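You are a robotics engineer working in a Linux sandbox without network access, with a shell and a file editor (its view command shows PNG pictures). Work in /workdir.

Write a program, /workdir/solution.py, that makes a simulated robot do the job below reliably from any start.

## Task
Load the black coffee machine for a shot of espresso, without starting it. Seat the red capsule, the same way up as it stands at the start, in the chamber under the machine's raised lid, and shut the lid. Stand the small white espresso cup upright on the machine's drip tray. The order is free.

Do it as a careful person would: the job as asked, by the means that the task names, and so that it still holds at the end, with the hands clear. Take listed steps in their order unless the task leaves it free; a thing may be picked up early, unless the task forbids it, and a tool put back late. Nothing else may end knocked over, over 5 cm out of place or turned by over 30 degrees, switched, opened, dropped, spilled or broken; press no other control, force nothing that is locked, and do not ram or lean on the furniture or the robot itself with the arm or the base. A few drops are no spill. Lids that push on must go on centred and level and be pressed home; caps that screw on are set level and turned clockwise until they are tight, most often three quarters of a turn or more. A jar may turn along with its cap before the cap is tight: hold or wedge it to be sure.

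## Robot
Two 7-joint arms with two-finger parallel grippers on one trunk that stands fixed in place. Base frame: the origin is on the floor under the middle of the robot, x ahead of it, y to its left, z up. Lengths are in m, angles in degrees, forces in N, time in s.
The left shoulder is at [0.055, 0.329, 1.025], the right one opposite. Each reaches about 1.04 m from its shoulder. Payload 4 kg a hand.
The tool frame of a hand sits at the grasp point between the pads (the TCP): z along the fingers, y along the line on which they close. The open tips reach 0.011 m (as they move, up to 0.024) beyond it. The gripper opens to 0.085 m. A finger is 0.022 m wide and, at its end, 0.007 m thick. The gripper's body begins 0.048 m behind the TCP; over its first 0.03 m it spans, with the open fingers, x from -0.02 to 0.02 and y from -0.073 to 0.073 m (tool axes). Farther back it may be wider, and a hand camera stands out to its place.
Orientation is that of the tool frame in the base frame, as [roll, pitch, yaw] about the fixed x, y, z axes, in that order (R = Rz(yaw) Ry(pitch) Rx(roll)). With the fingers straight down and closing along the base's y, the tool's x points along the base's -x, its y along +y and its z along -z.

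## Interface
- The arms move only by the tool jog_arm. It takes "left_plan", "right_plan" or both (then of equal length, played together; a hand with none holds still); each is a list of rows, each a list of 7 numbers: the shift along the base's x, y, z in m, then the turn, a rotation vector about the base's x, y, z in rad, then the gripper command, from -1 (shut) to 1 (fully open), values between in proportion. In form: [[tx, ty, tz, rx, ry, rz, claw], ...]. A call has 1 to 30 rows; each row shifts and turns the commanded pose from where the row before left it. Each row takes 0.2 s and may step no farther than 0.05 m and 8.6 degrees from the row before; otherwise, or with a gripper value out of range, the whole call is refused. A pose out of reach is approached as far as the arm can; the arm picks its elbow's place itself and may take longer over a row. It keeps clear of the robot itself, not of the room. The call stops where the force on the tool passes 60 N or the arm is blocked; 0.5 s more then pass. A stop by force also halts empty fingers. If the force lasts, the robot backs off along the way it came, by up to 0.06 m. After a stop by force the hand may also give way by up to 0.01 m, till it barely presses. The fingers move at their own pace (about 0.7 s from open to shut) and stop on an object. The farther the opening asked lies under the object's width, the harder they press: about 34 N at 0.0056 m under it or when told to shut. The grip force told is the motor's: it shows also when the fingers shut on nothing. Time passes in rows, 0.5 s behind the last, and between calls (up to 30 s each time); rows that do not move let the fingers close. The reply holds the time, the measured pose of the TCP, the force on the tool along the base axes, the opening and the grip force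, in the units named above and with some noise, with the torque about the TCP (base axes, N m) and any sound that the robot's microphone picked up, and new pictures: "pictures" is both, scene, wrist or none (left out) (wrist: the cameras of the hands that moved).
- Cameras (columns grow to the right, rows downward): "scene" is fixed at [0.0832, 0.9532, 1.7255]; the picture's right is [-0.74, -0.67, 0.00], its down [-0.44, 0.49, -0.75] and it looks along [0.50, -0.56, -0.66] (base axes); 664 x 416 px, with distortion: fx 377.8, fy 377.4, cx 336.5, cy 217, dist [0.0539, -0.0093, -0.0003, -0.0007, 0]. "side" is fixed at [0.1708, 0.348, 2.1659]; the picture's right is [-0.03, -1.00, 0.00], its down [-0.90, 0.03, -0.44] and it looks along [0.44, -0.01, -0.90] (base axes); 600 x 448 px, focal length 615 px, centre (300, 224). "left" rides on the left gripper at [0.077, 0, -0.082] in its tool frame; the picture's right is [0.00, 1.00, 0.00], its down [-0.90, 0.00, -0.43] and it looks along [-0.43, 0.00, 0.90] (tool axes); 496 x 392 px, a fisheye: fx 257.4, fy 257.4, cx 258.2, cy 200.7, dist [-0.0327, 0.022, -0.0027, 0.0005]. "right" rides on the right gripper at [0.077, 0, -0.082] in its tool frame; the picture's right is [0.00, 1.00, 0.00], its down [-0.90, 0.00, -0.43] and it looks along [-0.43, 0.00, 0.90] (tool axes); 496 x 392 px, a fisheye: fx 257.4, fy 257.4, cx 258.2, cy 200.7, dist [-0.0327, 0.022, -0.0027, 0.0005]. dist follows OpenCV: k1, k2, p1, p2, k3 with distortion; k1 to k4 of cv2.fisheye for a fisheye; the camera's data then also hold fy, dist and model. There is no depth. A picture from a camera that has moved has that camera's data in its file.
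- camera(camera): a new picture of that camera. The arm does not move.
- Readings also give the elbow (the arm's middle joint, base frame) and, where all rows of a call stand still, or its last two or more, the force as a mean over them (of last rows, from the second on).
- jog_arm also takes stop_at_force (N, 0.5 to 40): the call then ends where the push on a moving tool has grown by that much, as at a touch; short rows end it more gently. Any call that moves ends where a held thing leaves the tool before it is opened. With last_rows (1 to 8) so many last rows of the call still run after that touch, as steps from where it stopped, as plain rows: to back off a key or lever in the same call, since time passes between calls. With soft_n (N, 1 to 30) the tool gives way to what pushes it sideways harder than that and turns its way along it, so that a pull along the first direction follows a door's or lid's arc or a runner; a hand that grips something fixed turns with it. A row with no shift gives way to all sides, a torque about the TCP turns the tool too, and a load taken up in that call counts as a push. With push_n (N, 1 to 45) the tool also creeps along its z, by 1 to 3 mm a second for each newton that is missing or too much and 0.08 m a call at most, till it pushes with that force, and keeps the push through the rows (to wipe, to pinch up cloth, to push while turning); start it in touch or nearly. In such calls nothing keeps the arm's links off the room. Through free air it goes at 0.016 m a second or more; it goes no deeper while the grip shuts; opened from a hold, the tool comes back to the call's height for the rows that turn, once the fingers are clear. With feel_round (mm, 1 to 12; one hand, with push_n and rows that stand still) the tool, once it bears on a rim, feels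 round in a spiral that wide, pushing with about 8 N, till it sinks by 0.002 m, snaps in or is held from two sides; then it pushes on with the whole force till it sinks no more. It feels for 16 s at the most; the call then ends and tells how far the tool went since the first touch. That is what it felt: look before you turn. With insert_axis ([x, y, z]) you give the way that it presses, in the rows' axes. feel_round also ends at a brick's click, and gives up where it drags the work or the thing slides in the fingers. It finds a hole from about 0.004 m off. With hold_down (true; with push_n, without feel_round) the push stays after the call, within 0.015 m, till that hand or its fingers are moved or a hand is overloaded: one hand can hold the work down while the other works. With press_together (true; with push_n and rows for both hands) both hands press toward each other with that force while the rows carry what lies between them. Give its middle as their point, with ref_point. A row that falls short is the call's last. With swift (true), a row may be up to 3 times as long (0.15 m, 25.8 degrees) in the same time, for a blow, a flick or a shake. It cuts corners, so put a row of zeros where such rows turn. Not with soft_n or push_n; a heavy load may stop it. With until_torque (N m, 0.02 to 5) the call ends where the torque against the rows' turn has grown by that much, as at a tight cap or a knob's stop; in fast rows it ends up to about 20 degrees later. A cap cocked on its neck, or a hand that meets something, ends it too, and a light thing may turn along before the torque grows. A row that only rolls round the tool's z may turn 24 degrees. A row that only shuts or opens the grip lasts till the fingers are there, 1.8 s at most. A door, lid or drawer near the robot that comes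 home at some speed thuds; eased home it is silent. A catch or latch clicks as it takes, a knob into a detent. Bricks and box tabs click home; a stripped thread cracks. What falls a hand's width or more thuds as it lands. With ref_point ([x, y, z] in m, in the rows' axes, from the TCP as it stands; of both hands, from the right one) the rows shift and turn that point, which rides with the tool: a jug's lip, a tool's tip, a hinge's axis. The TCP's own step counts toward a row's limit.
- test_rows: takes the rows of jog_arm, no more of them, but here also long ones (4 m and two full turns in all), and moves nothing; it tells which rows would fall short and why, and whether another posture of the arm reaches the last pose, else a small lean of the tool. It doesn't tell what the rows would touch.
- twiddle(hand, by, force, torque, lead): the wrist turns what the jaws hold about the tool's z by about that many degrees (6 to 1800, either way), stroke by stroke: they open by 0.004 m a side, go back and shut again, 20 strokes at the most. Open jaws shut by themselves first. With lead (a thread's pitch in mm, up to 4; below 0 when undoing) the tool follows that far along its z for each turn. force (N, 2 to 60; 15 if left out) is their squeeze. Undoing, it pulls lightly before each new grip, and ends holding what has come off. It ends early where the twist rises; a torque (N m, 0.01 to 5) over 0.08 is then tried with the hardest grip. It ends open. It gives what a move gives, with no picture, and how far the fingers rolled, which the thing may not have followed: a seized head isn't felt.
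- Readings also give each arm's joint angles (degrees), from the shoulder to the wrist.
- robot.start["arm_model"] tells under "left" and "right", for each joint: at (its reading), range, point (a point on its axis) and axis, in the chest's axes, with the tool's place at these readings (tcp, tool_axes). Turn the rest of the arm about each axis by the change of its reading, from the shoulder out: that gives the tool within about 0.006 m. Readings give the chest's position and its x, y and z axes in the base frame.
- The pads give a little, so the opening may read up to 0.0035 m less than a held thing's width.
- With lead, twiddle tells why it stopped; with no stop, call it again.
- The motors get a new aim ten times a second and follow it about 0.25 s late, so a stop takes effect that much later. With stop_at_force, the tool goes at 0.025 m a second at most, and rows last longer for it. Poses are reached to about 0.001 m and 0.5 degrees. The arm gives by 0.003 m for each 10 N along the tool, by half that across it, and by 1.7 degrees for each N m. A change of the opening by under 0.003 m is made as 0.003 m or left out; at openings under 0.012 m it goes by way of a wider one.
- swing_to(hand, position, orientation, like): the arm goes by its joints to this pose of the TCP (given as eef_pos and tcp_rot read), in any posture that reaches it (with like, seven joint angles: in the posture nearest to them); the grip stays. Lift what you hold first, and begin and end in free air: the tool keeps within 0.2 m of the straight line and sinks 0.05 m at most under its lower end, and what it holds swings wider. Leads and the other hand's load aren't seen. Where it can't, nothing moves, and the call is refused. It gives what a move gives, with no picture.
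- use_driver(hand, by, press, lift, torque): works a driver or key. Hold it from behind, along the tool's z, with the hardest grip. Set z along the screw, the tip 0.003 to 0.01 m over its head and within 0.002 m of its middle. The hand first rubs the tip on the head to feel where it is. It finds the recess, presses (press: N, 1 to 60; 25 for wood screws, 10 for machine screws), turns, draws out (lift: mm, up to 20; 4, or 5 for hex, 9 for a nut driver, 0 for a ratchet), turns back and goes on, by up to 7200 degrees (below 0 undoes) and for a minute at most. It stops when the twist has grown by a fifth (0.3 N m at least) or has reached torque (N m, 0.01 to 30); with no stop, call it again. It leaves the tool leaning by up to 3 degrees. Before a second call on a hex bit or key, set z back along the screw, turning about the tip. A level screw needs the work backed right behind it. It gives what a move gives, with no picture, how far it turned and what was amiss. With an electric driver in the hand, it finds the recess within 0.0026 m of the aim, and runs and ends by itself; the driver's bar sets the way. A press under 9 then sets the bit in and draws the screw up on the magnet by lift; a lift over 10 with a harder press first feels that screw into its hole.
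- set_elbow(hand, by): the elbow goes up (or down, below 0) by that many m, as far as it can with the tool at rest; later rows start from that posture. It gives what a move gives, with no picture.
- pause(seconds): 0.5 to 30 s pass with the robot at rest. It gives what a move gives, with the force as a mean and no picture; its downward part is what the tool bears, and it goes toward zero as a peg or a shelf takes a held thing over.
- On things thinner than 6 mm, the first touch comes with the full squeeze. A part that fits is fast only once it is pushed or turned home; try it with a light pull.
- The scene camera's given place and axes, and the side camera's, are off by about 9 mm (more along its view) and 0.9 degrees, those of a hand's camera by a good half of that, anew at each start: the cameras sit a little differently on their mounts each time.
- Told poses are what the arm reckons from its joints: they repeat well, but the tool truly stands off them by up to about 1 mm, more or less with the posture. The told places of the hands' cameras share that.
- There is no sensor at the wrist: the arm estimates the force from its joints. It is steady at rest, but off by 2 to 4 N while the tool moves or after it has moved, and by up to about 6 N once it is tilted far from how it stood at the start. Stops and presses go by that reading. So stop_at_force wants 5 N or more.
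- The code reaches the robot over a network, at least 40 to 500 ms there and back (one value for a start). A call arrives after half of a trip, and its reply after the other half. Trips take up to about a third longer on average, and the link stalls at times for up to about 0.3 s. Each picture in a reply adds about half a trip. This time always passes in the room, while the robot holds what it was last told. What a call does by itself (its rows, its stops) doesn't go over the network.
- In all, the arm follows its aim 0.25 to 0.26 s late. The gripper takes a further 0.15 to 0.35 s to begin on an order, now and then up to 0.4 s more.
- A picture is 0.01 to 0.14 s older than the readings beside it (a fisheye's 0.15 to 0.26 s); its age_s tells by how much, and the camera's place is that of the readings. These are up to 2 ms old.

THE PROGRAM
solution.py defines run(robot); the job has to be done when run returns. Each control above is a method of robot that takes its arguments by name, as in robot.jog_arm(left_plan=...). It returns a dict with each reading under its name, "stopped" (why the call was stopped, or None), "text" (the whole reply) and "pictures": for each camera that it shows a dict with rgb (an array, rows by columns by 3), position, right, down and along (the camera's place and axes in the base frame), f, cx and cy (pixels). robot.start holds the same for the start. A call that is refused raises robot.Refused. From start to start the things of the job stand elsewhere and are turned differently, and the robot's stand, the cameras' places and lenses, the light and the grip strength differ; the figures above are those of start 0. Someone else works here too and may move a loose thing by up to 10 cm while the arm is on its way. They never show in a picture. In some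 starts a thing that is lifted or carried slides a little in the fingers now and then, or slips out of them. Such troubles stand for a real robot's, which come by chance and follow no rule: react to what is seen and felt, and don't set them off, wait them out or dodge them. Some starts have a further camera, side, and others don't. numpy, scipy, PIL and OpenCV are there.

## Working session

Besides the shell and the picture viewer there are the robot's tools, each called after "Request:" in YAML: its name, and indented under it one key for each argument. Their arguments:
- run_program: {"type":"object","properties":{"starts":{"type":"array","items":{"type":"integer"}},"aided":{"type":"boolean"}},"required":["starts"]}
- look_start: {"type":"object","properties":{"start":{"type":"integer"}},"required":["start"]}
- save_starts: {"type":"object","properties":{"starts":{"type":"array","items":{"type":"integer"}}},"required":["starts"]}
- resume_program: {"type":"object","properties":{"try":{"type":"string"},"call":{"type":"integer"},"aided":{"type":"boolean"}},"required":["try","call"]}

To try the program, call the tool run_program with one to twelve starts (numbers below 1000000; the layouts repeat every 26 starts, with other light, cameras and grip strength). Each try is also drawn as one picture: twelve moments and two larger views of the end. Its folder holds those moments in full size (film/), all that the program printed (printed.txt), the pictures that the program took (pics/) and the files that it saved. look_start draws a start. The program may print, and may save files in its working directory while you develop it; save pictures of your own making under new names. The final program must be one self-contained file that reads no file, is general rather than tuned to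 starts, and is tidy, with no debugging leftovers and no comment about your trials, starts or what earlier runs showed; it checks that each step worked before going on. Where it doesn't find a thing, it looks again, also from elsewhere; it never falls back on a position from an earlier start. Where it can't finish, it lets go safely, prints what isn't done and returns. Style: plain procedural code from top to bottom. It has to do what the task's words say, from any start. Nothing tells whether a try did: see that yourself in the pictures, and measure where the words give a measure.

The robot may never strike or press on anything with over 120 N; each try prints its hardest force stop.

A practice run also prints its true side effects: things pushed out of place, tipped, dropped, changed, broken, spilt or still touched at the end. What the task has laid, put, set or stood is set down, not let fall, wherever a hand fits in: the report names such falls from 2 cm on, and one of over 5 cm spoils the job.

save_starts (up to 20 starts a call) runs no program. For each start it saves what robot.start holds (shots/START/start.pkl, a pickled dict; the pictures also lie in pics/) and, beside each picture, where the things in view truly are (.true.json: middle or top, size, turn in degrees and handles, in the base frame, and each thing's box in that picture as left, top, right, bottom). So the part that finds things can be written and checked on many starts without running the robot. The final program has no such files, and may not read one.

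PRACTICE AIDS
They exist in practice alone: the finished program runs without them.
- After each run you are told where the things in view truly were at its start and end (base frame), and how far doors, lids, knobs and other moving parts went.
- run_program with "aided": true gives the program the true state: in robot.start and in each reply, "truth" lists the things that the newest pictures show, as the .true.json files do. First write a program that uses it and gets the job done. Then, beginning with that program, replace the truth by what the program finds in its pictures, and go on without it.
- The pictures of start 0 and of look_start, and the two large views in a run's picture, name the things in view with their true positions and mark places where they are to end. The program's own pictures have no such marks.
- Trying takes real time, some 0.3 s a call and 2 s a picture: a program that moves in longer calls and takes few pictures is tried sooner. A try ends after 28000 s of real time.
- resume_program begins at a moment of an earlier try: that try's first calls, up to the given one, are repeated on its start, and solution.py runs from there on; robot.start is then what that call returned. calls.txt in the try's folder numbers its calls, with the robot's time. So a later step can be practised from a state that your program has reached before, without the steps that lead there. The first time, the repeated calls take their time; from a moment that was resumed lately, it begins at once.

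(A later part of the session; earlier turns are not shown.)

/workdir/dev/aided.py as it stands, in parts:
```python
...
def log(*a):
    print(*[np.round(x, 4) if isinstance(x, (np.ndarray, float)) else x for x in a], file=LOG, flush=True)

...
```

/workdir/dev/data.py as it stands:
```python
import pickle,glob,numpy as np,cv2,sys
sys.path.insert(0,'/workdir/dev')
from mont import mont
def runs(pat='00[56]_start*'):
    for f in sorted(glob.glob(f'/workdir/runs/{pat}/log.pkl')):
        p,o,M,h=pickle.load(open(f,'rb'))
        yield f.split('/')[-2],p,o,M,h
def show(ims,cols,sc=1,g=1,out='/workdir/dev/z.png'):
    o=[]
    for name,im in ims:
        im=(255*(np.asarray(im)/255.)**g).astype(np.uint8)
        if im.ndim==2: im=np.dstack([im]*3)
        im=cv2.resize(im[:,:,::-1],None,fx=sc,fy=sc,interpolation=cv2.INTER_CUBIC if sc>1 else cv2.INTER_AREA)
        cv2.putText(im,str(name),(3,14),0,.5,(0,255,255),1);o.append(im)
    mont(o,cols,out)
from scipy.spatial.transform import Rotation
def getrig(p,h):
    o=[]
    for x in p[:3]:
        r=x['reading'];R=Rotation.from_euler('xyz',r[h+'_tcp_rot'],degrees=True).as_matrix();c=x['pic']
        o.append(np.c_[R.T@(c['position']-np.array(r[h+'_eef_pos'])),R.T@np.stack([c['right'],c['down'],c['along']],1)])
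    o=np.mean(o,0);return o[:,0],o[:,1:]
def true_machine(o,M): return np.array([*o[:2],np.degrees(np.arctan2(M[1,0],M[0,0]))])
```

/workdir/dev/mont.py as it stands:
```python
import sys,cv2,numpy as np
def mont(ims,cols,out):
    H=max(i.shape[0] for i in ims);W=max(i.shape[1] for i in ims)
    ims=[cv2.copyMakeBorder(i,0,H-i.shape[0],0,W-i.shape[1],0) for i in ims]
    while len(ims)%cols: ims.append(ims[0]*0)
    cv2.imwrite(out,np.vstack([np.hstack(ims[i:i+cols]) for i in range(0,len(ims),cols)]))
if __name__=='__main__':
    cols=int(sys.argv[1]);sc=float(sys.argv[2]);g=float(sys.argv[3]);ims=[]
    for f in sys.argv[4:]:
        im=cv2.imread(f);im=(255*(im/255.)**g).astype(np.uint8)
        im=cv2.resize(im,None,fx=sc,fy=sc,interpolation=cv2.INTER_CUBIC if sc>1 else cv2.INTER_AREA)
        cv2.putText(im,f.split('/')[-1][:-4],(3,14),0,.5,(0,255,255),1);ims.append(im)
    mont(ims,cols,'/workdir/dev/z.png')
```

View /workdir/dev/z.png

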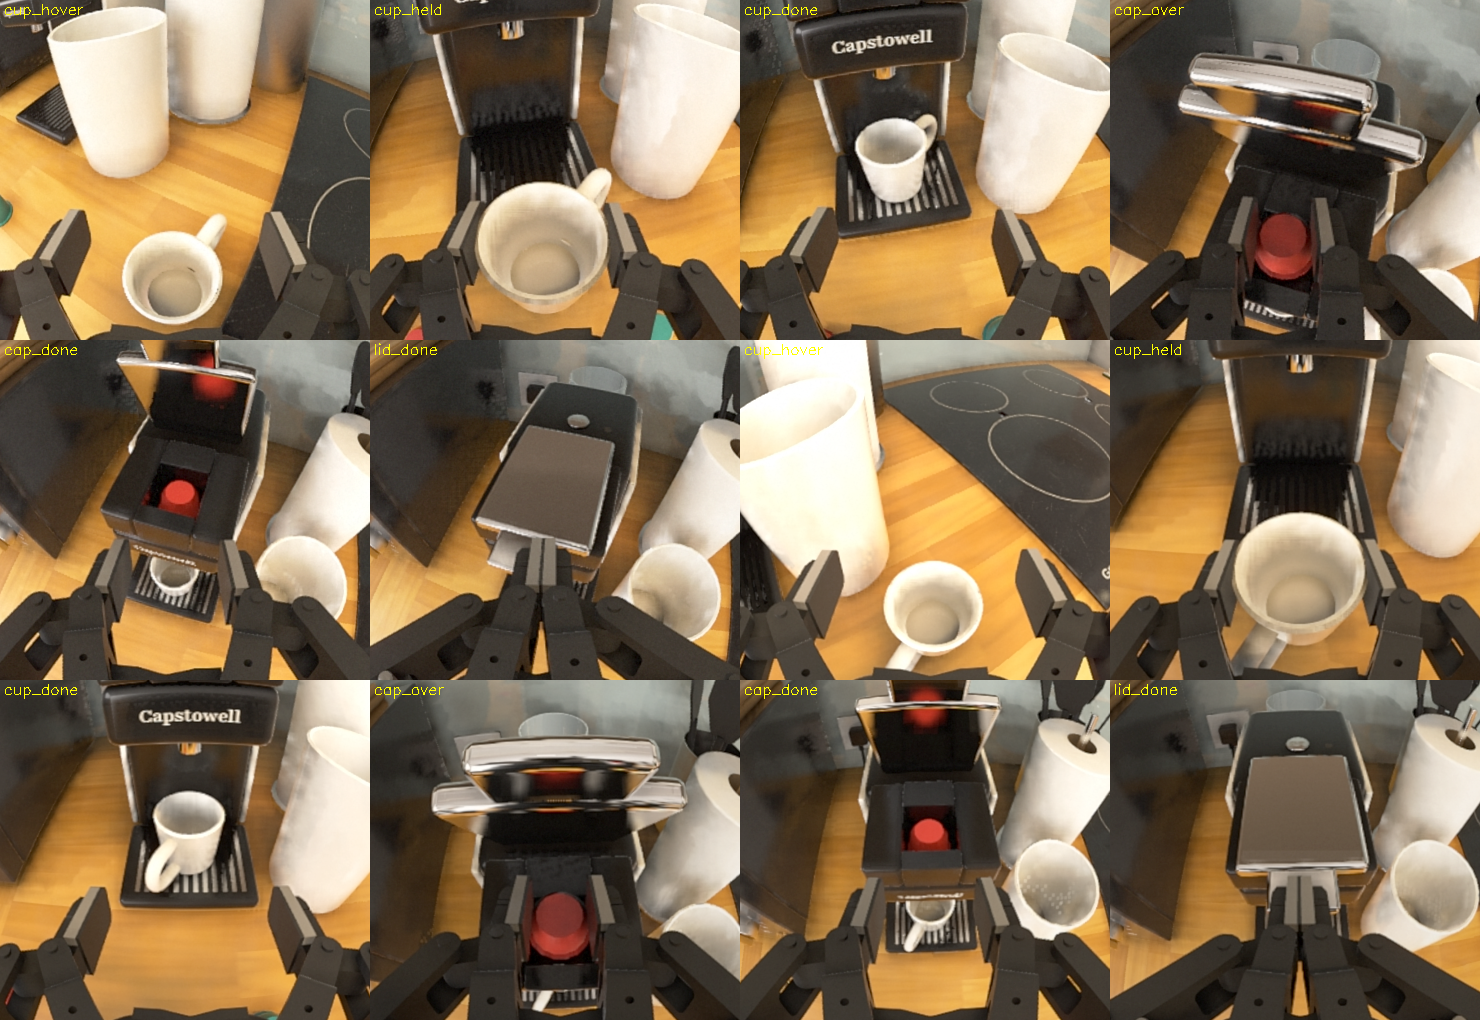

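```bash
cd /workdir/dev; cat > main.py <<'E'
"""Load the capsule coffee machine: cup onto the drip tray, red capsule into the chamber, lid shut.

Once the machine is found, places are given in its frame: the origin lies on the floor under the chamber,
x runs toward the machine's back, y to the left, z up. A pose of the hand is [x, y, z, azimuth, tilt]:
the fingers close level, point toward the azimuth and are tilted up from straight down, the camera on top.
"""
import cv2
import numpy as np
from scipy.ndimage import map_coordinates
from scipy.optimize import least_squares
from scipy.spatial.transform import Rotation

UP = np.array([0.0, 0.0, 1.0])
COUNTER, TRAY_TOP, CHAMBER_FLOOR, HEAD_TOP = 0.92, 0.936, 1.11, 1.1385
MOUTH = 0.0205
HINGE = np.array([0.061, 0.0, 1.146])
SHUT_TAB_TOP = 1.1505

# Round things: radius at the foot, radius at the top, height.
CUP, POT, CAPSULE = (0.024, 0.029, 0.058), (0.046, 0.052, 0.15), (0.018, 0.012, 0.026)
HANDLE = np.array([[.038, .047], [.048, .046], [.057, .040], [.061, .030], [.056, .020], [.046, .014]])
LYING = 103

# Boxes that the hand keeps out of: x from, x to, y from, y to, z from, z to.
KEEP_OUT = np.array([
    [-0.061, 0.05, -0.064, 0.064, 0.80, 0.936],  # drip tray
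    [-0.036, 0.05, -0.048, 0.048, 1.07, 1.139],  # brewing head
    [-0.018, 0.00, -0.009, 0.009, 1.05, 1.070],  # spout
    [0.000, 0.06, -0.042, 0.042, 1.20, 1.260],   # raised lid
    [0.046, 0.35, -0.300, 0.064, 0.80, 1.200],   # body and the back of the counter
    [-0.080, 0.35, 0.190, 0.700, 0.80, 1.240],   # microwave
    [0.015, 0.35, -0.220, 0.900, 1.34, 2.000],   # wall cupboard
    [-0.900, 0.35, -1.500, 1.000, 0.80, 0.922],  # counter
])
MOUNT_SPREAD = np.array([0.004, 0.004, 0.005, 0.008, 0.008, 0.008])
OPEN = 0.085


# ---------------------------------------------------------------- geometry

def heading(azimuth):
    return np.array([np.cos(np.radians(azimuth)), np.sin(np.radians(azimuth)), 0.0])


def wrap(angle):
    return (angle + 180) % 360 - 180


def lattice(*values):
    return np.stack(np.meshgrid(*values, indexing='ij'), -1).reshape(-1, len(values)).astype(float)


def frame(machine):
    """Origin and axes, in the base frame, of a machine that stands at [x, y, yaw]."""
    return np.array([*machine[:2], 0.0]), Rotation.from_euler('z', machine[2], degrees=True).as_matrix()


def hand_axes(azimuth, tilt):
    ahead, c, s = heading(azimuth), np.cos(np.radians(tilt)), np.sin(np.radians(tilt))
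    x, z = c * ahead + s * UP, s * ahead - c * UP
    return np.stack([x, np.cross(z, x), z], 1)


def pose(point, azimuth, tilt):
    return np.array([*point, azimuth, tilt], float)


def tip_pose(point, azimuth, tilt):
    """The pose that puts the lower corner of the nearly shut fingertips at a point."""
    return pose(point - hand_axes(azimuth, tilt) @ [-0.011, 0, 0.023], azimuth, tilt)


def shifted(q, by):
    return q + np.array([*by, 0, 0])


# ---------------------------------------------------------------- pictures

def ramp(x, none, full):
    return np.clip((x - none) / (full - none), 0, 1)


def prepare(picture):
    """Adds soft colour classes to a picture, with brightness taken relative to the wooden counter."""
    r, g, b = cv2.GaussianBlur(picture['rgb'].astype(np.float32) / 255, (0, 0), 0.7).transpose(2, 0, 1)
    warmth = (r - b) / (r + 0.05)
    wood = ramp(warmth, 0.3, 0.45) * ramp((g - b) / (np.abs(r - b) + 0.02), 0.25, 0.4)
    level = np.percentile(r[wood > 0.5], 75) if (wood > 0.5).sum() > 500 else 0.8
    bright = np.maximum(np.maximum(r, g), b) / level
    redness = (r - np.maximum(g, b) - np.abs(g - b)) / (r + 0.15)
    return dict(picture, bright=bright, shade=np.log(bright + 0.04), blue=b / level, redness=redness,
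                wood=wood * ramp(bright, 0.3, 0.5), dark=ramp(bright, 0.55, 0.35),
                grey=ramp(b / level, 0.15, 0.35) * ramp(warmth, 0.6, 0.4),
                white=ramp(b / level, 0.35, 0.55) * ramp(warmth, 0.5, 0.35),
                red=ramp(redness, 0.2, 0.35), teal=ramp((g - r) / (g + 0.15), 0.12, 0.25))


def placed(view, machine, mount):
    """Puts a view's camera into the machine's frame, corrected for how it sits on its mount."""
    origin, turn = frame(machine)
    axes = np.stack([view['right'], view['down'], view['along']], 1)
    return dict(view, eye=turn.T @ (view['position'] + axes @ mount[:3] - origin),
                axes=turn.T @ axes @ Rotation.from_rotvec(mount[3:]).as_matrix())


def project(view, points):
    x, y, z = np.moveaxis((points - view['eye']) @ view['axes'], -1, 0)
    k = view.get('dist', np.zeros(5))
    if view.get('model') == 'fisheye':
        r = np.hypot(x, y) + 1e-12
        angle = np.arctan2(r, z)
        scale = angle / r * np.polyval([*k[::-1], 1], angle ** 2)
    else:
        z = np.maximum(z, 1e-3)
        scale = np.polyval([k[4], k[1], k[0], 1], np.minimum((x * x + y * y) / z ** 2, 1.5)) / z
    return np.stack([view['cx'] + view['f'] * scale * x, view['cy'] + view.get('fy', view['f']) * scale * y], -1)


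def sample(image, pixels, outside=0.0):
    return map_coordinates(image, [pixels[..., 1], pixels[..., 0]], order=1, cval=outside)


def share(view, kind, points):
    """How much of each set of points shows a colour class."""
    return sample(view[kind], project(view, points)).mean(-1)


def best_shift(image, pixels, normals, reach):
    """The shift of an outline at which the image rises most across it."""
    shifts = lattice(*[np.arange(-reach, reach + 1)] * 2)[:, None]
    rise = sample(image, pixels + shifts + 2 * normals, np.nan) - sample(image, pixels + shifts - 2 * normals, np.nan)
    return shifts[np.nan_to_num(np.clip(rise, -0.8, 0.8)).mean(1).argmax(), 0]


def edges(image, pixels, normals, reach):
    """The steepest rise of the image along each normal: where it lies and how steep it is."""
    t = np.arange(-reach - 1, reach + 1.01, 0.25)
    line = pixels[:, None] + t[:, None] * normals[:, None]
    aside = (normals[:, ::-1] * [1, -1])[:, None]
    profile = np.mean([sample(image, line + k * aside, np.nan) for k in (-1, 0, 1)], 0)
    rise = np.nan_to_num(profile[:, 8:] - profile[:, :-8])
    peak, index = rise.max(1), rise.argmax(1)
    weight = np.maximum(rise - 0.7 * peak[:, None], 0) * (np.abs(np.arange(rise.shape[1]) - index[:, None]) < 7) + 1e-9
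    offset = weight @ t[4:-4] / weight.sum(1)
    return pixels + normals * offset[:, None], peak * (index > 0) * (index < rise.shape[1] - 1)


def settle(misses, start, prior, spread):
    """Robust least squares on misses in pixels, drawn lightly toward a prior."""
    x = start
    for scale in (3.0, 0.8):
        def cost(x):
            m = misses(x) / scale
            return np.r_[scale * np.sign(m) * np.sqrt(np.log1p(m * m)), 1.5 * (x - prior) / spread]
        x = least_squares(cost, x, x_scale=spread).x
    return x


# ---------------------------------------------------------------- finding the machine

def machine_match(view, spots, yaw):
    """How much the picture looks like a dark tray, head and body with a silver side on bare wood."""
    turn = frame([0, 0, yaw])[1]
    score = 1.0
    for kind, points in (('dark', lattice([-.053, -.035], [-.056, -.04], [TRAY_TOP])),
                         ('dark', lattice([-.053, -.035], [.056, .04], [TRAY_TOP])),
                         ('dark', lattice([-.025, .02], [-.035, .035], [HEAD_TOP])),
                         ('dark', lattice([-.034], [-.035, 0, .035], [1.08, 1.12])),
                         ('dark', lattice([.046], [-.035, .035], [.96, 1.0])),
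                         ('wood', lattice([-.075, -.09], [-.06, -.02, .02, .06], [COUNTER])),
                         ('wood', lattice([-.055, -.02, .015, .05], [.082], [COUNTER])),
                         ('wood', lattice([-.06, -.045, -.03], [-.08], [COUNTER]))):
        score = score * (0.05 + 0.95 * share(view, kind, spots[:, None] + points @ turn.T))
    side = (view['eye'] - spots) @ turn[:, 1]
    panel = lattice([.08, .16], [0], [.98, 1.04, 1.1]) @ turn.T + (spots + 0.061 * np.sign(side)[:, None] * turn[:, 1])[:, None]
    return score * np.where(np.abs(side) > 0.2, 0.1 + 0.9 * share(view, 'grey', panel), 0.7)


def search_machine(view, guess, spans):
    """The best [x, y, yaw] for the machine within spans of a guess, and its score."""
    view = placed(view, np.zeros(3), np.zeros(6))
    for steps in ([0.01, 0.01, 8], [0.004, 0.004, 2]):
        xs, ys, yaws = [middle + np.arange(-span, span + step / 2, step) for middle, span, step in zip(guess, spans, steps)]
        spots = lattice(xs, ys, [0])
        score = np.array([machine_match(view, spots, yaw) for yaw in yaws])
        weight = score * (score > 0.8 * score.max()) * (np.linalg.norm(spots - spots[score.max(0).argmax()], axis=1) < 0.05)
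        guess, spans = np.array([*(weight.sum(0) @ spots[:, :2]), weight.sum(1) @ yaws]) / weight.sum(), [0.024, 0.024, 12]
    return guess, score.max()


def stroke(start, end, count, outward):
    """Points on a straight edge, each with the edge's direction and its brighter side."""
    return np.array([[p, np.subtract(end, start), outward] for p in np.linspace(start, end, count)])


def outline(view, part):
    """Edges of the chamber's mouth or the tray, or, in the tool's frame, of an open finger's pad."""
    if part == 'mouth':
        return np.vstack([stroke([k * MOUTH, -.014, HEAD_TOP], [k * MOUTH, .014, HEAD_TOP], 8, [k, 0, 0]) for k in (-1, 1)]
                         + [stroke([-.014, k * MOUTH, HEAD_TOP], [.014, k * MOUTH, HEAD_TOP], 8, [0, k, 0]) for k in (-1, 1)])
    if part == 'tray':
        sides = [(k, COUNTER + 0.003 if k * view['eye'][1] > 0.064 else TRAY_TOP - 0.002) for k in (-1, 1)]
        return np.vstack([stroke([D[0], -.052, COUNTER + 0.003], [D[0], .052, COUNTER + 0.003], 12, [-1, 0, 0])]
                         + [stroke([-.05, k * D[1], z], [.03, k * D[1], z], 10, [0, k, 0]) for k, z in sides])
    k = 1 if part == 'right pad' else -1
    return np.vstack([stroke([-.008, k * D[2], D[3]], [.006, k * D[2], D[3]], 6, [0, 0, 1]),
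                      stroke([D[4], k * D[2], -.012], [D[4], k * D[2], .008], 6, [-1, 0, 0]),
                      stroke([.011, k * D[5], -.008], [.011, k * D[5], .006], 6, [1, 0, 0])])
D = np.array([-.059, .064, .0425, .011, -.011, .044])


def measure(view, part, reach):
    """Model points of a part whose edge shows in the picture, with the pixels and normals found for them."""
    points, along, outward = outline(view, part).transpose(1, 0, 2)
    pixels = project(view, points)
    normals = (project(view, points + 0.01 * along) - pixels)[:, ::-1] * [1, -1]
    normals *= (np.sign(((project(view, points + 0.001 * outward) - pixels) * normals).sum(1)) / np.linalg.norm(normals, axis=1))[:, None]
    found, rise = edges(view['bright'], pixels + best_shift(view['shade'], pixels, normals, reach), normals, 3)
    outer, inner = found + 3 * normals, found - 3 * normals
    good = (rise > 0) & (sample(view['shade'], outer) - sample(view['shade'], inner) > 0.25) & (sample(view['dark'], inner) > 0.5)
    if part in ('mouth', 'tray'):
        good &= sample(view['dark' if part == 'mouth' else 'wood'], outer) > 0.5
    return points[good], found[good], normals[good]


def fit_edges(jobs, start, spread, reach):
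    """Fits [machine, mount] to (view, part) jobs. Also gives the number of edge points that agree."""
    def camera(view, part, x):
        return placed(view, np.zeros(3) if 'pad' in part else x[:3], x[3:])

    def misses(x):
        return np.concatenate([((project(camera(*job, x), points) - found) * normals).sum(1)
                               for job, (points, found, normals) in zip(jobs, seen)])

    x = start
    for wide in (True, False):
        seen = [measure(camera(view, part, x), part, (28 if 'pad' in part else reach) if wide else 3) for view, part in jobs]
        x = settle(misses, x, start, spread)
    return x, int((np.abs(misses(x)) < 2).sum())


# ---------------------------------------------------------------- finding loose things

def solid(size):
    """Points on the foot and top rims of a round thing."""
    circle = np.array([heading(a) for a in range(0, 360, 6)])
    return np.vstack([size[0] * circle, size[1] * circle + size[2] * UP])


def hull(view, points):
    return cv2.convexHull(project(view, points).astype(np.float32))


def spot_round(view, kind, size, spots):
    """The spot at which a round thing of a colour class stands out best from its surroundings, and its score."""
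    foot, top, height = size
    ahead = (spots - view['eye']) * [1, 1, 0]
    ahead /= np.linalg.norm(ahead, axis=1)[:, None] + 1e-9
    aside = np.cross(UP, ahead)

    def ring(radius, z, angles):
        a = np.radians(angles)[:, None]
        return share(view, kind, (spots + z * UP)[:, None] + radius * (np.cos(a) * ahead[:, None] + np.sin(a) * aside[:, None]))

    around, wide = np.arange(0, 360, 45), max(foot, top) + 0.007
    score = ring(top - 0.004, height, around) * ring(foot - 0.004, 0.002, around) * ring(foot / 3, height / 2, around)
    for out in (ring(wide, height, [-40, 0, 40]), ring(foot + 0.012, 0, [140, 180, 220]),
                *[(ring(wide, height, [a]) + ring(wide, height / 3, [a])) / 2 for a in (-90, 90)]):
        score = score * (1 - 0.7 * out)
    return spots[score.argmax()], score.max()


def fit_round(view, image, size, foot, spread, reaches=(8, 3)):
    """Fits a standing round thing to its silhouette. Gives its foot and the share of the outline that agrees."""
    shape, start = solid(size), foot

    def misses(x):
        return ((project(view, points + x) - found) * normals).sum(1)[good]

    for reach in reaches:
        order = cv2.convexHull(project(view, shape + foot).astype(np.float32), returnPoints=False).ravel()
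        loop = shape[np.r_[order, order[0]]]
        length = np.r_[0, np.cumsum(np.linalg.norm(np.diff(project(view, loop + foot), axis=0), axis=1))]
        points = np.stack([np.interp(np.arange(48) * length[-1] / 48, length, axis) for axis in loop.T], 1)
        pixels = project(view, points + foot)
        normals = (np.roll(pixels, -1, 0) - np.roll(pixels, 1, 0))[:, ::-1] * [1, -1]
        normals *= (np.sign(((pixels - pixels.mean(0)) * normals).sum(1)) / np.linalg.norm(normals, axis=1))[:, None]
        found, rise = edges(-image, pixels, normals, reach)
        good = rise > 0.05
        foot = settle(misses, foot, start, np.array(spread))
    return foot, (np.abs(misses(foot)) < 1.5).sum() / 48


def handle_azimuth(view, foot):
    """The direction in which white stands out from the cup's body."""
    body, angles, scores = hull(view, solid(CUP) + foot), np.arange(-180, 180, 3), []
    for angle in angles:
        points = foot + HANDLE[:, :1] * heading(angle) + HANDLE[:, 1:] * UP
        points = points[[cv2.pointPolygonTest(body, tuple(p), True) < -2 for p in project(view, points).tolist()]]
        white = [sample(view['white'], project(view, points + d * heading(angle + 90))).sum() for d in (-.002, .002, -.014, .014)]
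        scores.append((white[0] + white[1] - 0.4 * (white[2] + white[3])) / (len(points) + 1))
    scores = np.array(scores)
    off = wrap(angles - angles[scores.argmax()])
    near = (np.abs(off) < 25) & (scores >= 0.85 * scores.max() - 1e-9)
    return angles[scores.argmax()] + (off[near].mean() if near.any() else 0)


def counter_spots(step):
    spots = lattice(np.arange(-0.27, 0.03, step), np.arange(-0.46, 0.4, step), [COUNTER])
    return spots[(spots[:, 0] < -0.07) | (np.abs(spots[:, 1]) > 0.075)]


def find_cup(view, spots):
    """Foot and handle azimuth of the upright cup at one of the spots, or None."""
    foot, score = spot_round(view, 'white', CUP, spots)
    if score < 0.1:
        return None
    foot, agree = fit_round(view, view['blue'], CUP, foot, [0.01, 0.01, 1e-5])
    LOG('cup', foot, score, agree)
    return (foot, handle_azimuth(view, foot)) if agree > 0.45 else None


def leaning_capsule(lean, azimuth):
    """Points of a capsule that rests on a level surface, its top leaning toward an azimuth, its middle over the origin."""
    points = Rotation.from_rotvec(np.radians(lean) * heading(azimuth + 90)).apply(solid(CAPSULE) - CAPSULE[2] / 2 * UP)
    return points - points[:, 2].min() * UP


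def red_blob(view, spots):
    """Outline of the red patch that covers the most spots, or None."""
    labels = cv2.connectedComponents((view['red'] > 0.5).astype(np.uint8))[1]
    pixels = project(view, spots)
    counts = np.bincount(map_coordinates(labels, [pixels[:, 1], pixels[:, 0]], order=0), minlength=2)[1:]
    if counts.max() < 8:
        return None
    return cv2.convexHull(np.argwhere(labels == counts.argmax() + 1)[:, ::-1].astype(np.float32))


def centroid(polygon):
    m = cv2.moments(polygon)
    return np.array([m['m10'], m['m01']]) / (m['m00'] + 1e-9)


def overlap(a, b):
    common = cv2.intersectConvexConvex(a, b)[0]
    return common / (cv2.contourArea(a) + cv2.contourArea(b) - common + 1e-9)


def find_capsule(view):
    """Place, lean and leaning direction of the red capsule on the counter, or None."""
    spots = counter_spots(0.004)
    blob = red_blob(view, spots + 0.013 * UP)
    if blob is None:
        return None
    middle = centroid(blob)
    near = spots[np.linalg.norm(project(view, spots + 0.013 * UP) - middle, axis=1).argmin()]
    slope = np.stack([project(view, near + d) - project(view, near) for d in 0.001 * np.eye(3)[:2]], 1) / 0.001
    fits = []
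    for lean, azimuth in [(0, 0), (180, 0)] + [(LYING, a) for a in range(-180, 180, 10)]:
        points, place = leaning_capsule(lean, azimuth), near
        for _ in range(3):
            place = place + [*np.linalg.solve(slope, middle - centroid(hull(view, points + place))), 0]
        fits.append((overlap(blob, hull(view, points + place)) + 0.02 * (lean == 0), place, lean, azimuth))
    best = max(fits, key=lambda fit: fit[0])
    LOG('capsule', best, [round(f[0], 2) for f in fits[:2]], max(f[0] for f in fits[2:]))
    return best[1:] if best[0] > 0.65 else None


def capsule_seated(view):
    """Whether the red in the chamber's mouth is that of a capsule which stands on the chamber's floor."""
    across = np.linspace(-MOUTH, MOUTH, 21)
    blob = red_blob(view, lattice(across, across, [HEAD_TOP]))
    if blob is None:
        return False
    mouth = hull(view, lattice([-MOUTH, MOUTH], [-MOUTH, MOUTH], [HEAD_TOP]))
    play = np.linspace(-0.004, 0.004, 9)
    shown = [cv2.intersectConvexConvex(mouth, hull(view, solid(CAPSULE) + foot))[1] for foot in lattice(play, play, [CHAMBER_FLOOR])]
    best = max(overlap(blob, part) for part in shown if part is not None)
    LOG('seated', best)
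    return best > 0.7


def find_neighbours(view):
    """The pot and the other capsule as posts to keep clear of: x, y, radius, top."""
    posts = []
    for kind, size, step in (('white', POT, 0.005), ('teal', CAPSULE, 0.003)):
        foot, score = spot_round(view, kind, size, counter_spots(step))
        LOG(kind, foot, score)
        if score > 0.1:
            posts.append((*foot[:2], max(size[:2]) + 0.002, COUNTER + size[2]))
    return posts
def LOG(*a): pass
E
cat > t7.py <<'E'
import main as vv
from main import *
from data import *
np.set_printoptions(suppress=True,precision=1,linewidth=200)
def in_tool(view, rig): return dict(view, position=rig[0], right=rig[1][:, 0], down=rig[1][:, 1], along=rig[1][:, 2])
SP=np.r_[.05,.05,20,MOUNT_SPREAD]
R=[]
for n,p,o,M,h in runs():
    xs=[x for x in p if x['tag'] in('survey','machine')];V=[prepare(x['pic']) for x in xs]
    jobs=[(v,q) for v in V for q in('mouth','tray')]+[(in_tool(v,getrig([x],h)),q) for v,x in zip(V,xs) for q in('left pad','right pad')]
    R.append((n,jobs,true_machine(o,M),M))
if __name__=='__main__':
  for it in range(2):
    F=[fit_edges(jobs,np.r_[tr,np.zeros(6)],SP,16)[0] for n,jobs,tr,M in R]
    cam=lambda v,q,x:placed(v,np.zeros(3) if 'pad' in q else x[:3],x[3:])
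    S=[]
    for x,(n,jobs,tr,M) in zip(F,R):
        S.append([])
        for v,q in jobs:
            w=cam(v,q,x);P,at,nn=measure(w,q,3);A=outline(w,q)[:,0]
            S[-1].append((v,q,[np.linalg.norm(A-a,axis=1).argmin() for a in P],at,nn))
    D0=vv.D.copy()
    def res(z):
        vv.D=z[:6];o=[(z[:6]-D0)/.003]
        for i,r in enumerate(R):
            x=z[8+9*i:17+9*i]
            for v,q,idx,at,nn in S[i]:
                w=cam(v,q,x);m=((project(w,outline(w,q)[idx,0])-at)*nn).sum(1)/.7
                o.append(.7*np.sign(m)*np.sqrt(np.log1p(m*m)))
            o+=[1.5*x[3:]/MOUNT_SPREAD,1.5*(x[:3]-r[2]-[*(r[3][:2,:2]@z[6:8]),0])/[.0008,.0008,.2]]
        return np.concatenate(o)
    z=least_squares(res,np.r_[D0,0,0,np.concatenate(F)],x_scale=np.r_[[.001]*8,np.tile(np.r_[.01,.01,1,MOUNT_SPREAD],len(F))],max_nfev=8).x
    vv.D=z[:6];print(np.round(z[:8],4).tolist())
  keep={}
  for n,jobs,tr,M in R:
    x,c=fit_edges(jobs,np.r_[tr+[.008,-.008,5],np.zeros(6)],SP,16);keep[n]=x
    print(n,np.r_[1000*M.T[:2,:2]@(x[:3]-tr)[:2],(x[:3]-tr)[2]],x[3:6]*1000,np.degrees(x[6:]),c)
  pickle.dump(keep,open('fits.pkl','wb'))
E
time python3 t7.py
```

```text
[-0.0593, 0.0644, 0.0428, 0.0125, -0.011, 0.0442, 0.0009, -0.0003]
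[-0.0593, 0.0644, 0.0429, 0.0127, -0.0112, 0.0442, 0.0009, -0.0003]
005_start4 [0.7 0.1 0.2] [ 4.5 -7.2 -4.7] [-0.4  0.1  0.3] 286
005_start5 [1.5 1.  0.2] [ 1.5 -2.2  1.6] [-0.4 -0.2 -0.6] 290
006_start1 [1.1 0.5 0.1] [ 4.7  1.7 -1.9] [-0.   0.9 -0.6] 290
006_start10 [ 1.1 -0.6  0. ] [ 2.6 -0.6  1.7] [ 0.1  0.  -0. ] 295
006_start12 [ 2.  -1.4  0.3] [-1.5  2.8  0.4] [-0.1  0.2  0.1] 278
006_start15 [-0.2 -1.9  0. ] [3.8 2.9 6.7] [-0.6  0.2  0. ] 282
006_start24 [ 0.8 -0.  -0. ] [1.7 0.7 2.9] [-0.1  0.4  0.4] 291
006_start3 [ 1.  -0.4  0.1] [ 2.7  3.5 -0.7] [0.  0.3 0.1] 289
006_start7 [ 1.4 -1.2  0.1] [-3.  -0.6 -2.2] [-0.2 -0.2  0.3] 295
006_start8 [0.1 0.2 0.1] [-0.5  2.2 -2.5] [-0.   0.2 -0.4] 287
real	0m35.864s
user	0m37.012s
sys	0m0.504s
```

```bash
cd /workdir/dev; python3 - <<'E'
s=open('main.py').read()
s=s.replace("D = np.array([-.059, .064, .0425, .011, -.011, .044])\n","")
for a,b in (('D[0]','-.0584'),('D[1]','.0644'),('D[2]','.0429'),('D[3]','.0126'),('D[4]','-.011'),('D[5]','.0442')): s=s.replace(a,b)
s=s.replace("[stroke([k * MOUTH, -.014, HEAD_TOP], [k * MOUTH, .014, HEAD_TOP], 8, [k, 0, 0]) for k in (-1, 1)]","[stroke([x, -.014, HEAD_TOP], [x, .014, HEAD_TOP], 8, [x, 0, 0]) for x in (-.0196, .0214)]")
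open('main.py','w').write(s)
E
cat > t8.py <<'E'
import main as vv
from t7 import *
L=[]
vv.LOG=lambda *a:L.append(a)
import collections,time
E=collections.defaultdict(list)
for (n,jobs,tr,M),(_,p,o,_,h) in zip(R,runs()):
    x,c=fit_edges(jobs,np.r_[tr+[.008,-.008,5],np.zeros(6)],SP,16)
    oo,MM=frame(x[:3])
    for q in p:
        v=placed(prepare(q['pic']),x[:3],x[3:]);tag=q['tag'];T=q['T']
        red=MM.T@(np.array(T['red']['centre'])-oo)-[0,0,.013]
        t=T['espresso cup'];hd=wrap(t['yaw']-x[2]);cup=MM.T@(np.array(t['centre'])-oo)-.0145*heading(hd)-[0,0,.029]
        r=q['reading'];tcp=MM.T@(np.array(r[h+'_eef_pos'])-oo)
        if tag in('survey','cup_hover','cup_at','cup_done','end'):
            sp=counter_spots(.004) if tag not in('cup_done','end') else lattice(np.arange(-.05,.03,.003),np.arange(-.05,.05,.003),[TRAY_TOP])
            L.clear();c=find_cup(v,sp)
            E['cup '+tag].append([*(1000*(c[0]-cup)[:2]),wrap(c[1]-hd),100*L[-1][2],100*L[-1][3]] if c else [np.nan]*5)
        if tag=='survey':
            L.clear();P=find_neighbours(v)
            E['posts'].append([*(1000*(L[0][1][:2]-[-.021,-.134])),100*L[0][2],*(1000*(L[1][1][:2]-[-.176,-.06])),100*L[1][2]])
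        if tag in('survey','cap_hover','cap_at'):
            L.clear();c=find_capsule(v)
            E['red '+tag].append([*(1000*(c[0]-red)[:2]),c[1],*(100*np.array(L[-1][2])),100*L[-1][3]] if c else [np.nan]*6)
        if n=='006_start3': continue
        if tag=='cup_held':
            f,a=fit_round(v,v['blue'],CUP,tcp+[.003,0,-.055],[.01,.01,.01],(12,3))
            E['cup held'].append([*(1000*(f-cup)),100*a])
        if tag in('cap_held','cap_pre','cap_over'):
            f,a=fit_round(v,v['redness'],CAPSULE,tcp+[.004,.001,-.0338],[.005,.005,1e-5],(8,3))
            E[tag].append([*(1000*(f-red)),100*a])
        if tag=='cap_pre':
            y,c=fit_edges([(v,'mouth')],x,np.r_[.005,.005,1e-3,[1e-6]*6],8)
            E['mouth'].append([*(1000*M.T[:2,:2]@(x[:2]-tr[:2])),*(1000*M.T[:2,:2]@(y[:2]-tr[:2])),c, *(1000*M.T[:2,:2]@(y[:2]-tr[:2])-1000*(f-red)[:2])])
        if tag in('cap_done',):
            L.clear();capsule_seated(v);E['seated'].append([100*L[-1][1]])
for k,e in E.items():
    e=np.array(e,float);print(k,len(e),'nan',np.isnan(e[:,0]).sum(),'mean',np.nanmean(e,0),'min',np.nanmin(e,0),'max',np.nanmax(e,0))
E
time python3 t8.py
```

```text
cup survey 10 nan 0 mean [ 1.7 -1.9 -0.7 53.4 90.6] min [-2.2 -6.9 -2.4 35.5 66.7] max [  6.2   2.2   1.7  74.2 100. ]
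posts 10 nan 0 mean [ 1.  -1.5 53.1  1.4  0.8 71.6] min [-4.  -6.  50.  -1.  -1.  63.4] max [ 6.  -1.  53.9  2.   2.  92.1]
red survey 10 nan 0 mean [-0.7 -4.2 61.8 84.1 77.4 85.2] min [-2.6 -7.5  0.  80.  74.  84.5] max [  1.5  -0.2 103.   88.   79.   85.9]
cup cup_hover 10 nan 5 mean [ 3.5 -1.8  0.7 39.2 52.5] min [-3.3 -6.1 -3.7 18.3 50. ] max [ 6.   1.9  5.1 80.4 56.2]
cup cup_at 10 nan 3 mean [ 0.1 -1.2 -1.1 34.8 55.1] min [  -3.8   -5.2 -116.4   17.3   45.8] max [  4.3   3.4 113.6  75.7  64.6]
cup held 27 nan 0 mean [ 0.8 -0.2 -0.5 75.4] min [-2.7 -5.4 -2.6 45.8] max [ 6.4  2.9  2.8 87.5]
cup cup_done 10 nan 0 mean [ 1.4 -0.4  0.7 67.4 78.3] min [-3.  -3.6 -1.5 44.8 66.7] max [ 6.6  3.1  3.1 83.1 87.5]
red cap_hover 10 nan 0 mean [ 1.   0.1  0.  96.  71.1 84.2] min [ 0.3 -0.9  0.  95.  70.  83.3] max [ 1.5  1.6  0.  98.  73.  84.7]
red cap_at 10 nan 0 mean [ 0.9  0.   0.  96.4 69.1 84.4] min [ 0.2 -0.6  0.  95.  67.  84.2] max [ 1.5  1.3  0.  98.  72.  84.7]
cap_held 9 nan 0 mean [ 1.5  0.5  0.4 50.9] min [ 0.6 -0.7 -0.2 43.8] max [ 2.7  2.1  0.9 60.4]
cap_pre 9 nan 0 mean [ 1.1 -0.2  0.5 74.1] min [ 0.4 -0.7 -0.6 62.5] max [ 1.9  0.8  3.3 91.7]
mouth 9 nan 0 mean [ 0.  -0.4  0.2 -0.5 28.8 -0.9 -0.3] min [-1.  -1.9 -0.4 -1.6 26.  -2.1 -1.6] max [ 1.1  0.9  1.1  0.4 32.  -0.4  0.9]
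cap_over 9 nan 0 mean [ 0.1 -0.   0.4 70.1] min [-0.7 -0.9 -1.2 50. ] max [ 1.3  0.7  3.5 75. ]
seated 9 nan 0 mean [80.3] min [61.5] max [94.2]
cup end 10 nan 0 mean [ 2.1 -0.1 16.9 65.4 70.2] min [-2.8 -3.6 -7.4 29.7 54.2] max [  6.7   4.3 174.7  87.9  83.3]
real	0m9.414s
user	0m9.241s
sys	0m0.376s
```

```bash
cd /workdir/dev; cat > t9.py <<'E'
import main as vv
from t7 import *
ims=[]
for (n,jobs,tr,M),(_,p,o,_,h) in zip(R,runs()):
    if n[-2:] not in ('t1','12','t7'): continue
    x,c=fit_edges(jobs,np.r_[tr+[.008,-.008,5],np.zeros(6)],SP,16)
    oo,MM=frame(x[:3]);done=set()
    for q in p:
        tag=q['tag'];T=q['T']
        v=placed(prepare(q['pic']),x[:3],x[3:])
        red=MM.T@(np.array(T['red']['centre'])-oo)-[0,0,.013]
        t=T['espresso cup'];hd=wrap(t['yaw']-x[2]);cup=MM.T@(np.array(t['centre'])-oo)-.0145*heading(hd)-[0,0,.029]
        for tg,size,f,rad in (('cup_hover',CUP,cup,75),('cup_done',CUP,cup,60),('survey',CAPSULE,red,25),('cap_pre',CAPSULE,red,50),('cap_done',CAPSULE,red,40)):
            if tg!=tag: continue
            c0=project(v,f+size[2]/2*UP);k=150/rad
            A=np.array([[k,0,150-k*c0[0]],[0,k,150-k*c0[1]]])
            im=cv2.warpAffine((255*(v['rgb']/255.)**.8).astype(np.uint8),A,(300,300),flags=cv2.INTER_CUBIC)
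            P=solid(size)[::2]+f
            if size is CUP: P=np.vstack([P,f+HANDLE[:,:1]*heading(hd)+HANDLE[:,1:]*UP])
            for a in (project(v,P)-c0)*k+150: cv2.circle(im,tuple(np.round(a).astype(int)),1,(0,0,255),-1)
            m=cv2.warpAffine(v['white' if size is CUP else 'red'],A,(300,300))>.5
            cv2.drawContours(im,cv2.findContours(m.astype(np.uint8),cv2.RETR_LIST,1)[0],-1,(0,255,0),1)
            ims.append((tag,im))
        if tag=='survey': print(t)
show(ims,5)
E
python3 t9.py
```

```text
{'name': 'espresso cup', 'centre': [0.571, -0.556, 0.949], 'size': [0.097, 0.058, 0.058], 'yaw': -52.0, 'tilt': 0, 'foot_top_z': [0.92, 0.978], 'handles': [[0.597, -0.589, 0.953]]}
{'name': 'espresso cup', 'centre': [0.683, 0.123, 0.949], 'size': [0.097, 0.058, 0.058], 'yaw': 118.0, 'tilt': 0, 'foot_top_z': [0.92, 0.978], 'handles': [[0.664, 0.16, 0.953]]}
{'name': 'espresso cup', 'centre': [0.646, 0.287, 0.949], 'size': [0.097, 0.058, 0.058], 'yaw': 1.0, 'tilt': 0, 'foot_top_z': [0.92, 0.978], 'handles': [[0.687, 0.288, 0.953]]}
```

View /workdir/dev/z.png

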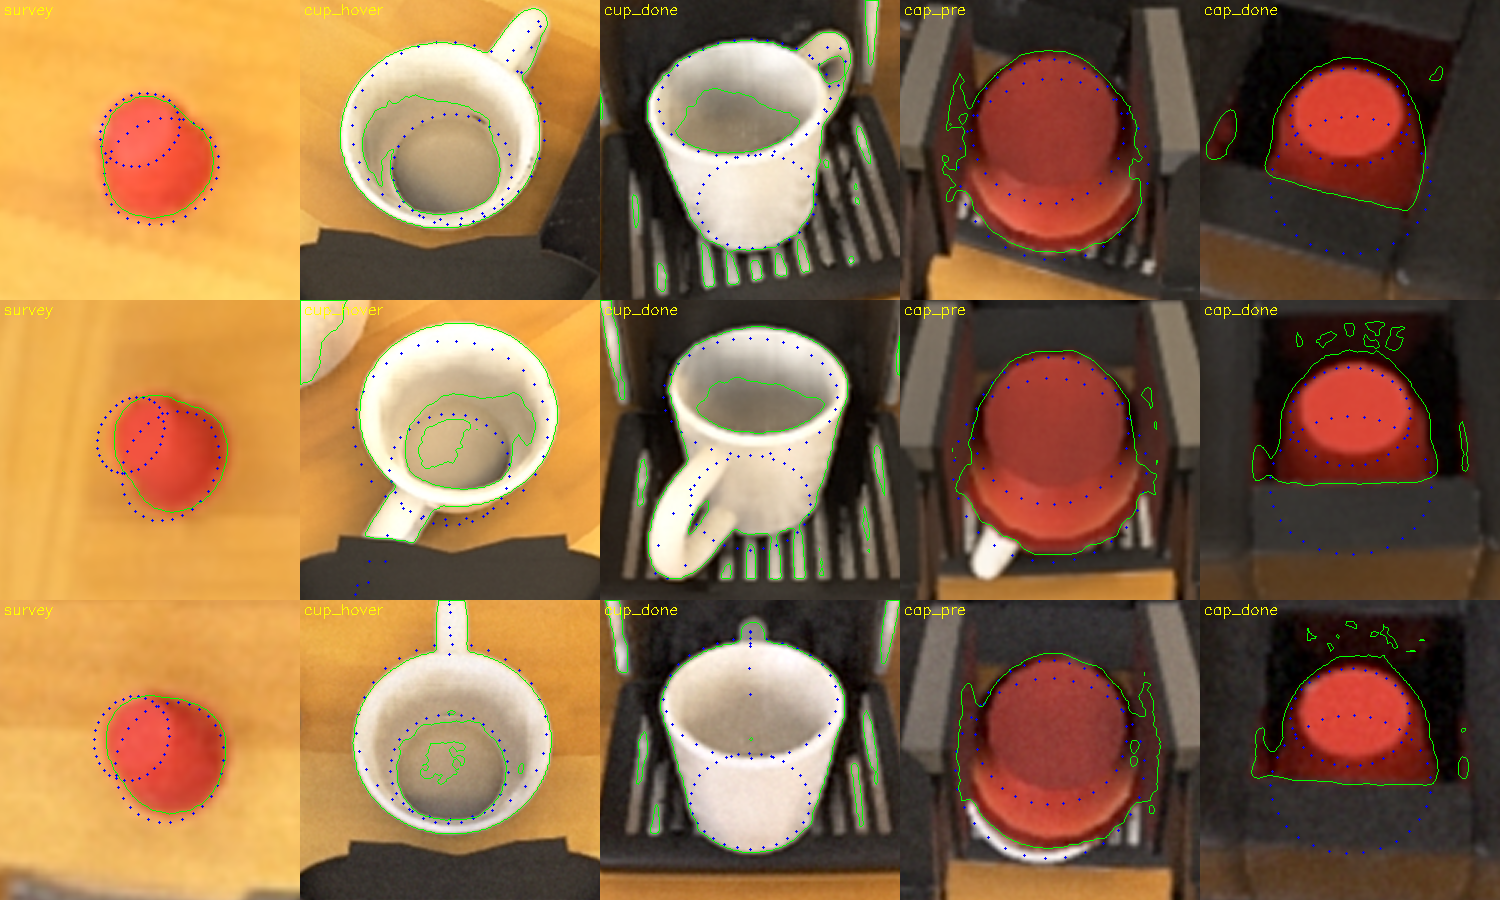

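```bash
cd /workdir/dev; sed -i 's/\.0145\*heading/.0195*heading/' t8.py t9.py; python3 - <<'E'
s=open('main.py').read()
s=s.replace("redness = (r - np.maximum(g, b) - np.abs(g - b)) / (r + 0.15)","redness = (r - np.maximum(g, b) - np.abs(g - b)) / level")
s=s.replace("red=ramp(redness, 0.2, 0.35)","red=ramp(redness, 0.15, 0.25)")
s=s.replace("def spot_round(view, kind, size, spots):","def spot_round(view, kind, size, spots):")
s=s.replace("""    def ring(radius, z, angles):""","""    def ring(radius, z, angles, kind=kind):""")
s=s.replace("""    score = ring(top - 0.004, height, around) * ring(foot - 0.004, 0.002, around) * ring(foot / 3, height / 2, around)
""","""    score = ring(top - 0.003, height, around) * (1 - ring(foot - 0.004, 0.002, around, 'wood')) * (1 - ring(foot / 3, height / 2, around, 'wood'))
    score = score * (1 - 0.7 * ring(foot / 3, height / 2, around, 'dark'))
""")
open('main.py','w').write(s)
E
cat > t10.py <<'E'
import main as vv
from t7 import *
items=[];caps=[]
for (n,jobs,tr,M),(_,p,o,_,h) in zip(R,runs()):
    x,c=fit_edges(jobs,np.r_[tr+[.008,-.008,5],np.zeros(6)],SP,16)
    oo,MM=frame(x[:3])
    for q in p:
        tag=q['tag'];T=q['T']
        if tag not in('cup_hover','cup_at','cup_done','cap_pre','cap_over','cap_hover','cap_at'):continue
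        v=placed(prepare(q['pic']),x[:3],x[3:])
        red=MM.T@(np.array(T['red']['centre'])-oo)-[0,0,.013]
        t=T['espresso cup'];hd=wrap(t['yaw']-x[2]);cup=MM.T@(np.array(t['centre'])-oo)-.0195*heading(hd)-[0,0,.029]
        if 'cup' in tag: items.append((v,cup,tag))
        elif n!='006_start3': caps.append((v,red,tag))
for size in [(.024,.029,.058),(.024,.0295,.057),(.024,.03,.057),(.0225,.0295,.057),(.0255,.0295,.057),(.024,.029,.056),(.024,.0285,.058)]:
    o=[fit_round(v,v['blue'],size,f+[.002,.002,0],[.01,.01,1e-5]) for v,f,t in items]
    print(size,[ (tg,np.mean([a[1] for a,i in zip(o,items) if i[2]==tg]).round(2).item(),np.std([1000*(a[0]-i[1])[:2] for a,i in zip(o,items) if i[2]==tg],0)) for tg in('cup_hover','cup_at','cup_done')])
for size in [(.018,.012,.026),(.0175,.012,.026),(.0175,.0125,.026),(.018,.0125,.026),(.0175,.0115,.026)]:
    o=[fit_round(v,v['redness'],size,f+[.001,.001,0],[.01,.01,1e-5]) for v,f,t in caps]
    print(size,[ (tg,np.mean([a[1] for a,i in zip(o,caps) if i[2]==tg]).round(2).item(),np.mean([1000*(a[0]-i[1])[:2] for a,i in zip(o,caps) if i[2]==tg],0)) for tg in('cap_hover','cap_at','cap_pre','cap_over')])
E
python3 t10.py | sed 's/array//g'
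```

```text
(0.024, 0.029, 0.058) [('cup_hover', 0.54, ([0.5, 1.2])), ('cup_at', 0.56, ([0.9, 1. ])), ('cup_done', 0.77, ([1. , 0.7]))]
(0.024, 0.0295, 0.057) [('cup_hover', 0.62, ([0.5, 0.9])), ('cup_at', 0.57, ([0.7, 1.2])), ('cup_done', 0.85, ([0.9, 0.8]))]
(0.024, 0.03, 0.057) [('cup_hover', 0.97, ([0.9, 0.8])), ('cup_at', 0.9, ([0.9, 0.8])), ('cup_done', 0.94, ([1. , 0.9]))]
(0.0225, 0.0295, 0.057) [('cup_hover', 0.62, ([0.7, 1. ])), ('cup_at', 0.51, ([1.1, 1. ])), ('cup_done', 0.65, ([0.8, 0.7]))]
(0.0255, 0.0295, 0.057) [('cup_hover', 0.63, ([0.6, 1. ])), ('cup_at', 0.64, ([0.9, 0.9])), ('cup_done', 0.91, ([1.1, 0.9]))]
(0.024, 0.029, 0.056) [('cup_hover', 0.47, ([0.5, 1.6])), ('cup_at', 0.44, ([1.1, 1.2])), ('cup_done', 0.64, ([0.9, 1.3]))]
(0.024, 0.0285, 0.058) [('cup_hover', 0.48, ([0.6, 1.5])), ('cup_at', 0.48, ([1.1, 1.2])), ('cup_done', 0.7, ([1. , 1.1]))]
(0.018, 0.012, 0.026) [('cap_hover', 0.94, ([1.1, 0.1])), ('cap_at', 0.66, ([1.3, 0.3])), ('cap_pre', 0.58, ([ 0.9, -0.4])), ('cap_over', 0.56, ([ 0.5, -0.2]))]
(0.0175, 0.012, 0.026) [('cap_hover', 0.99, ([0.7, 0. ])), ('cap_at', 0.89, ([0.5, 0. ])), ('cap_pre', 0.69, ([ 0.6, -0.3])), ('cap_over', 0.68, ([ 0.2, -0.3]))]
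(0.0175, 0.0125, 0.026) [('cap_hover', 0.93, ([ 0.6, -0. ])), ('cap_at', 0.64, ([0.7, 0.1])), ('cap_pre', 0.56, ([ 0.4, -0.5])), ('cap_over', 0.57, ([-0.1, -0.3]))]
(0.018, 0.0125, 0.026) [('cap_hover', 0.8, ([1.1, 0.1])), ('cap_at', 0.62, ([1.4, 0.4])), ('cap_pre', 0.53, ([ 0.5, -0.7])), ('cap_over', 0.49, ([ 0.4, -0.2]))]
(0.0175, 0.0115, 0.026) [('cap_hover', 0.99, ([0.8, 0.1])), ('cap_at', 0.92, ([0.7, 0.1])), ('cap_pre', 0.74, ([ 0.8, -0.2])), ('cap_over', 0.71, ([ 0.4, -0.1]))]
```

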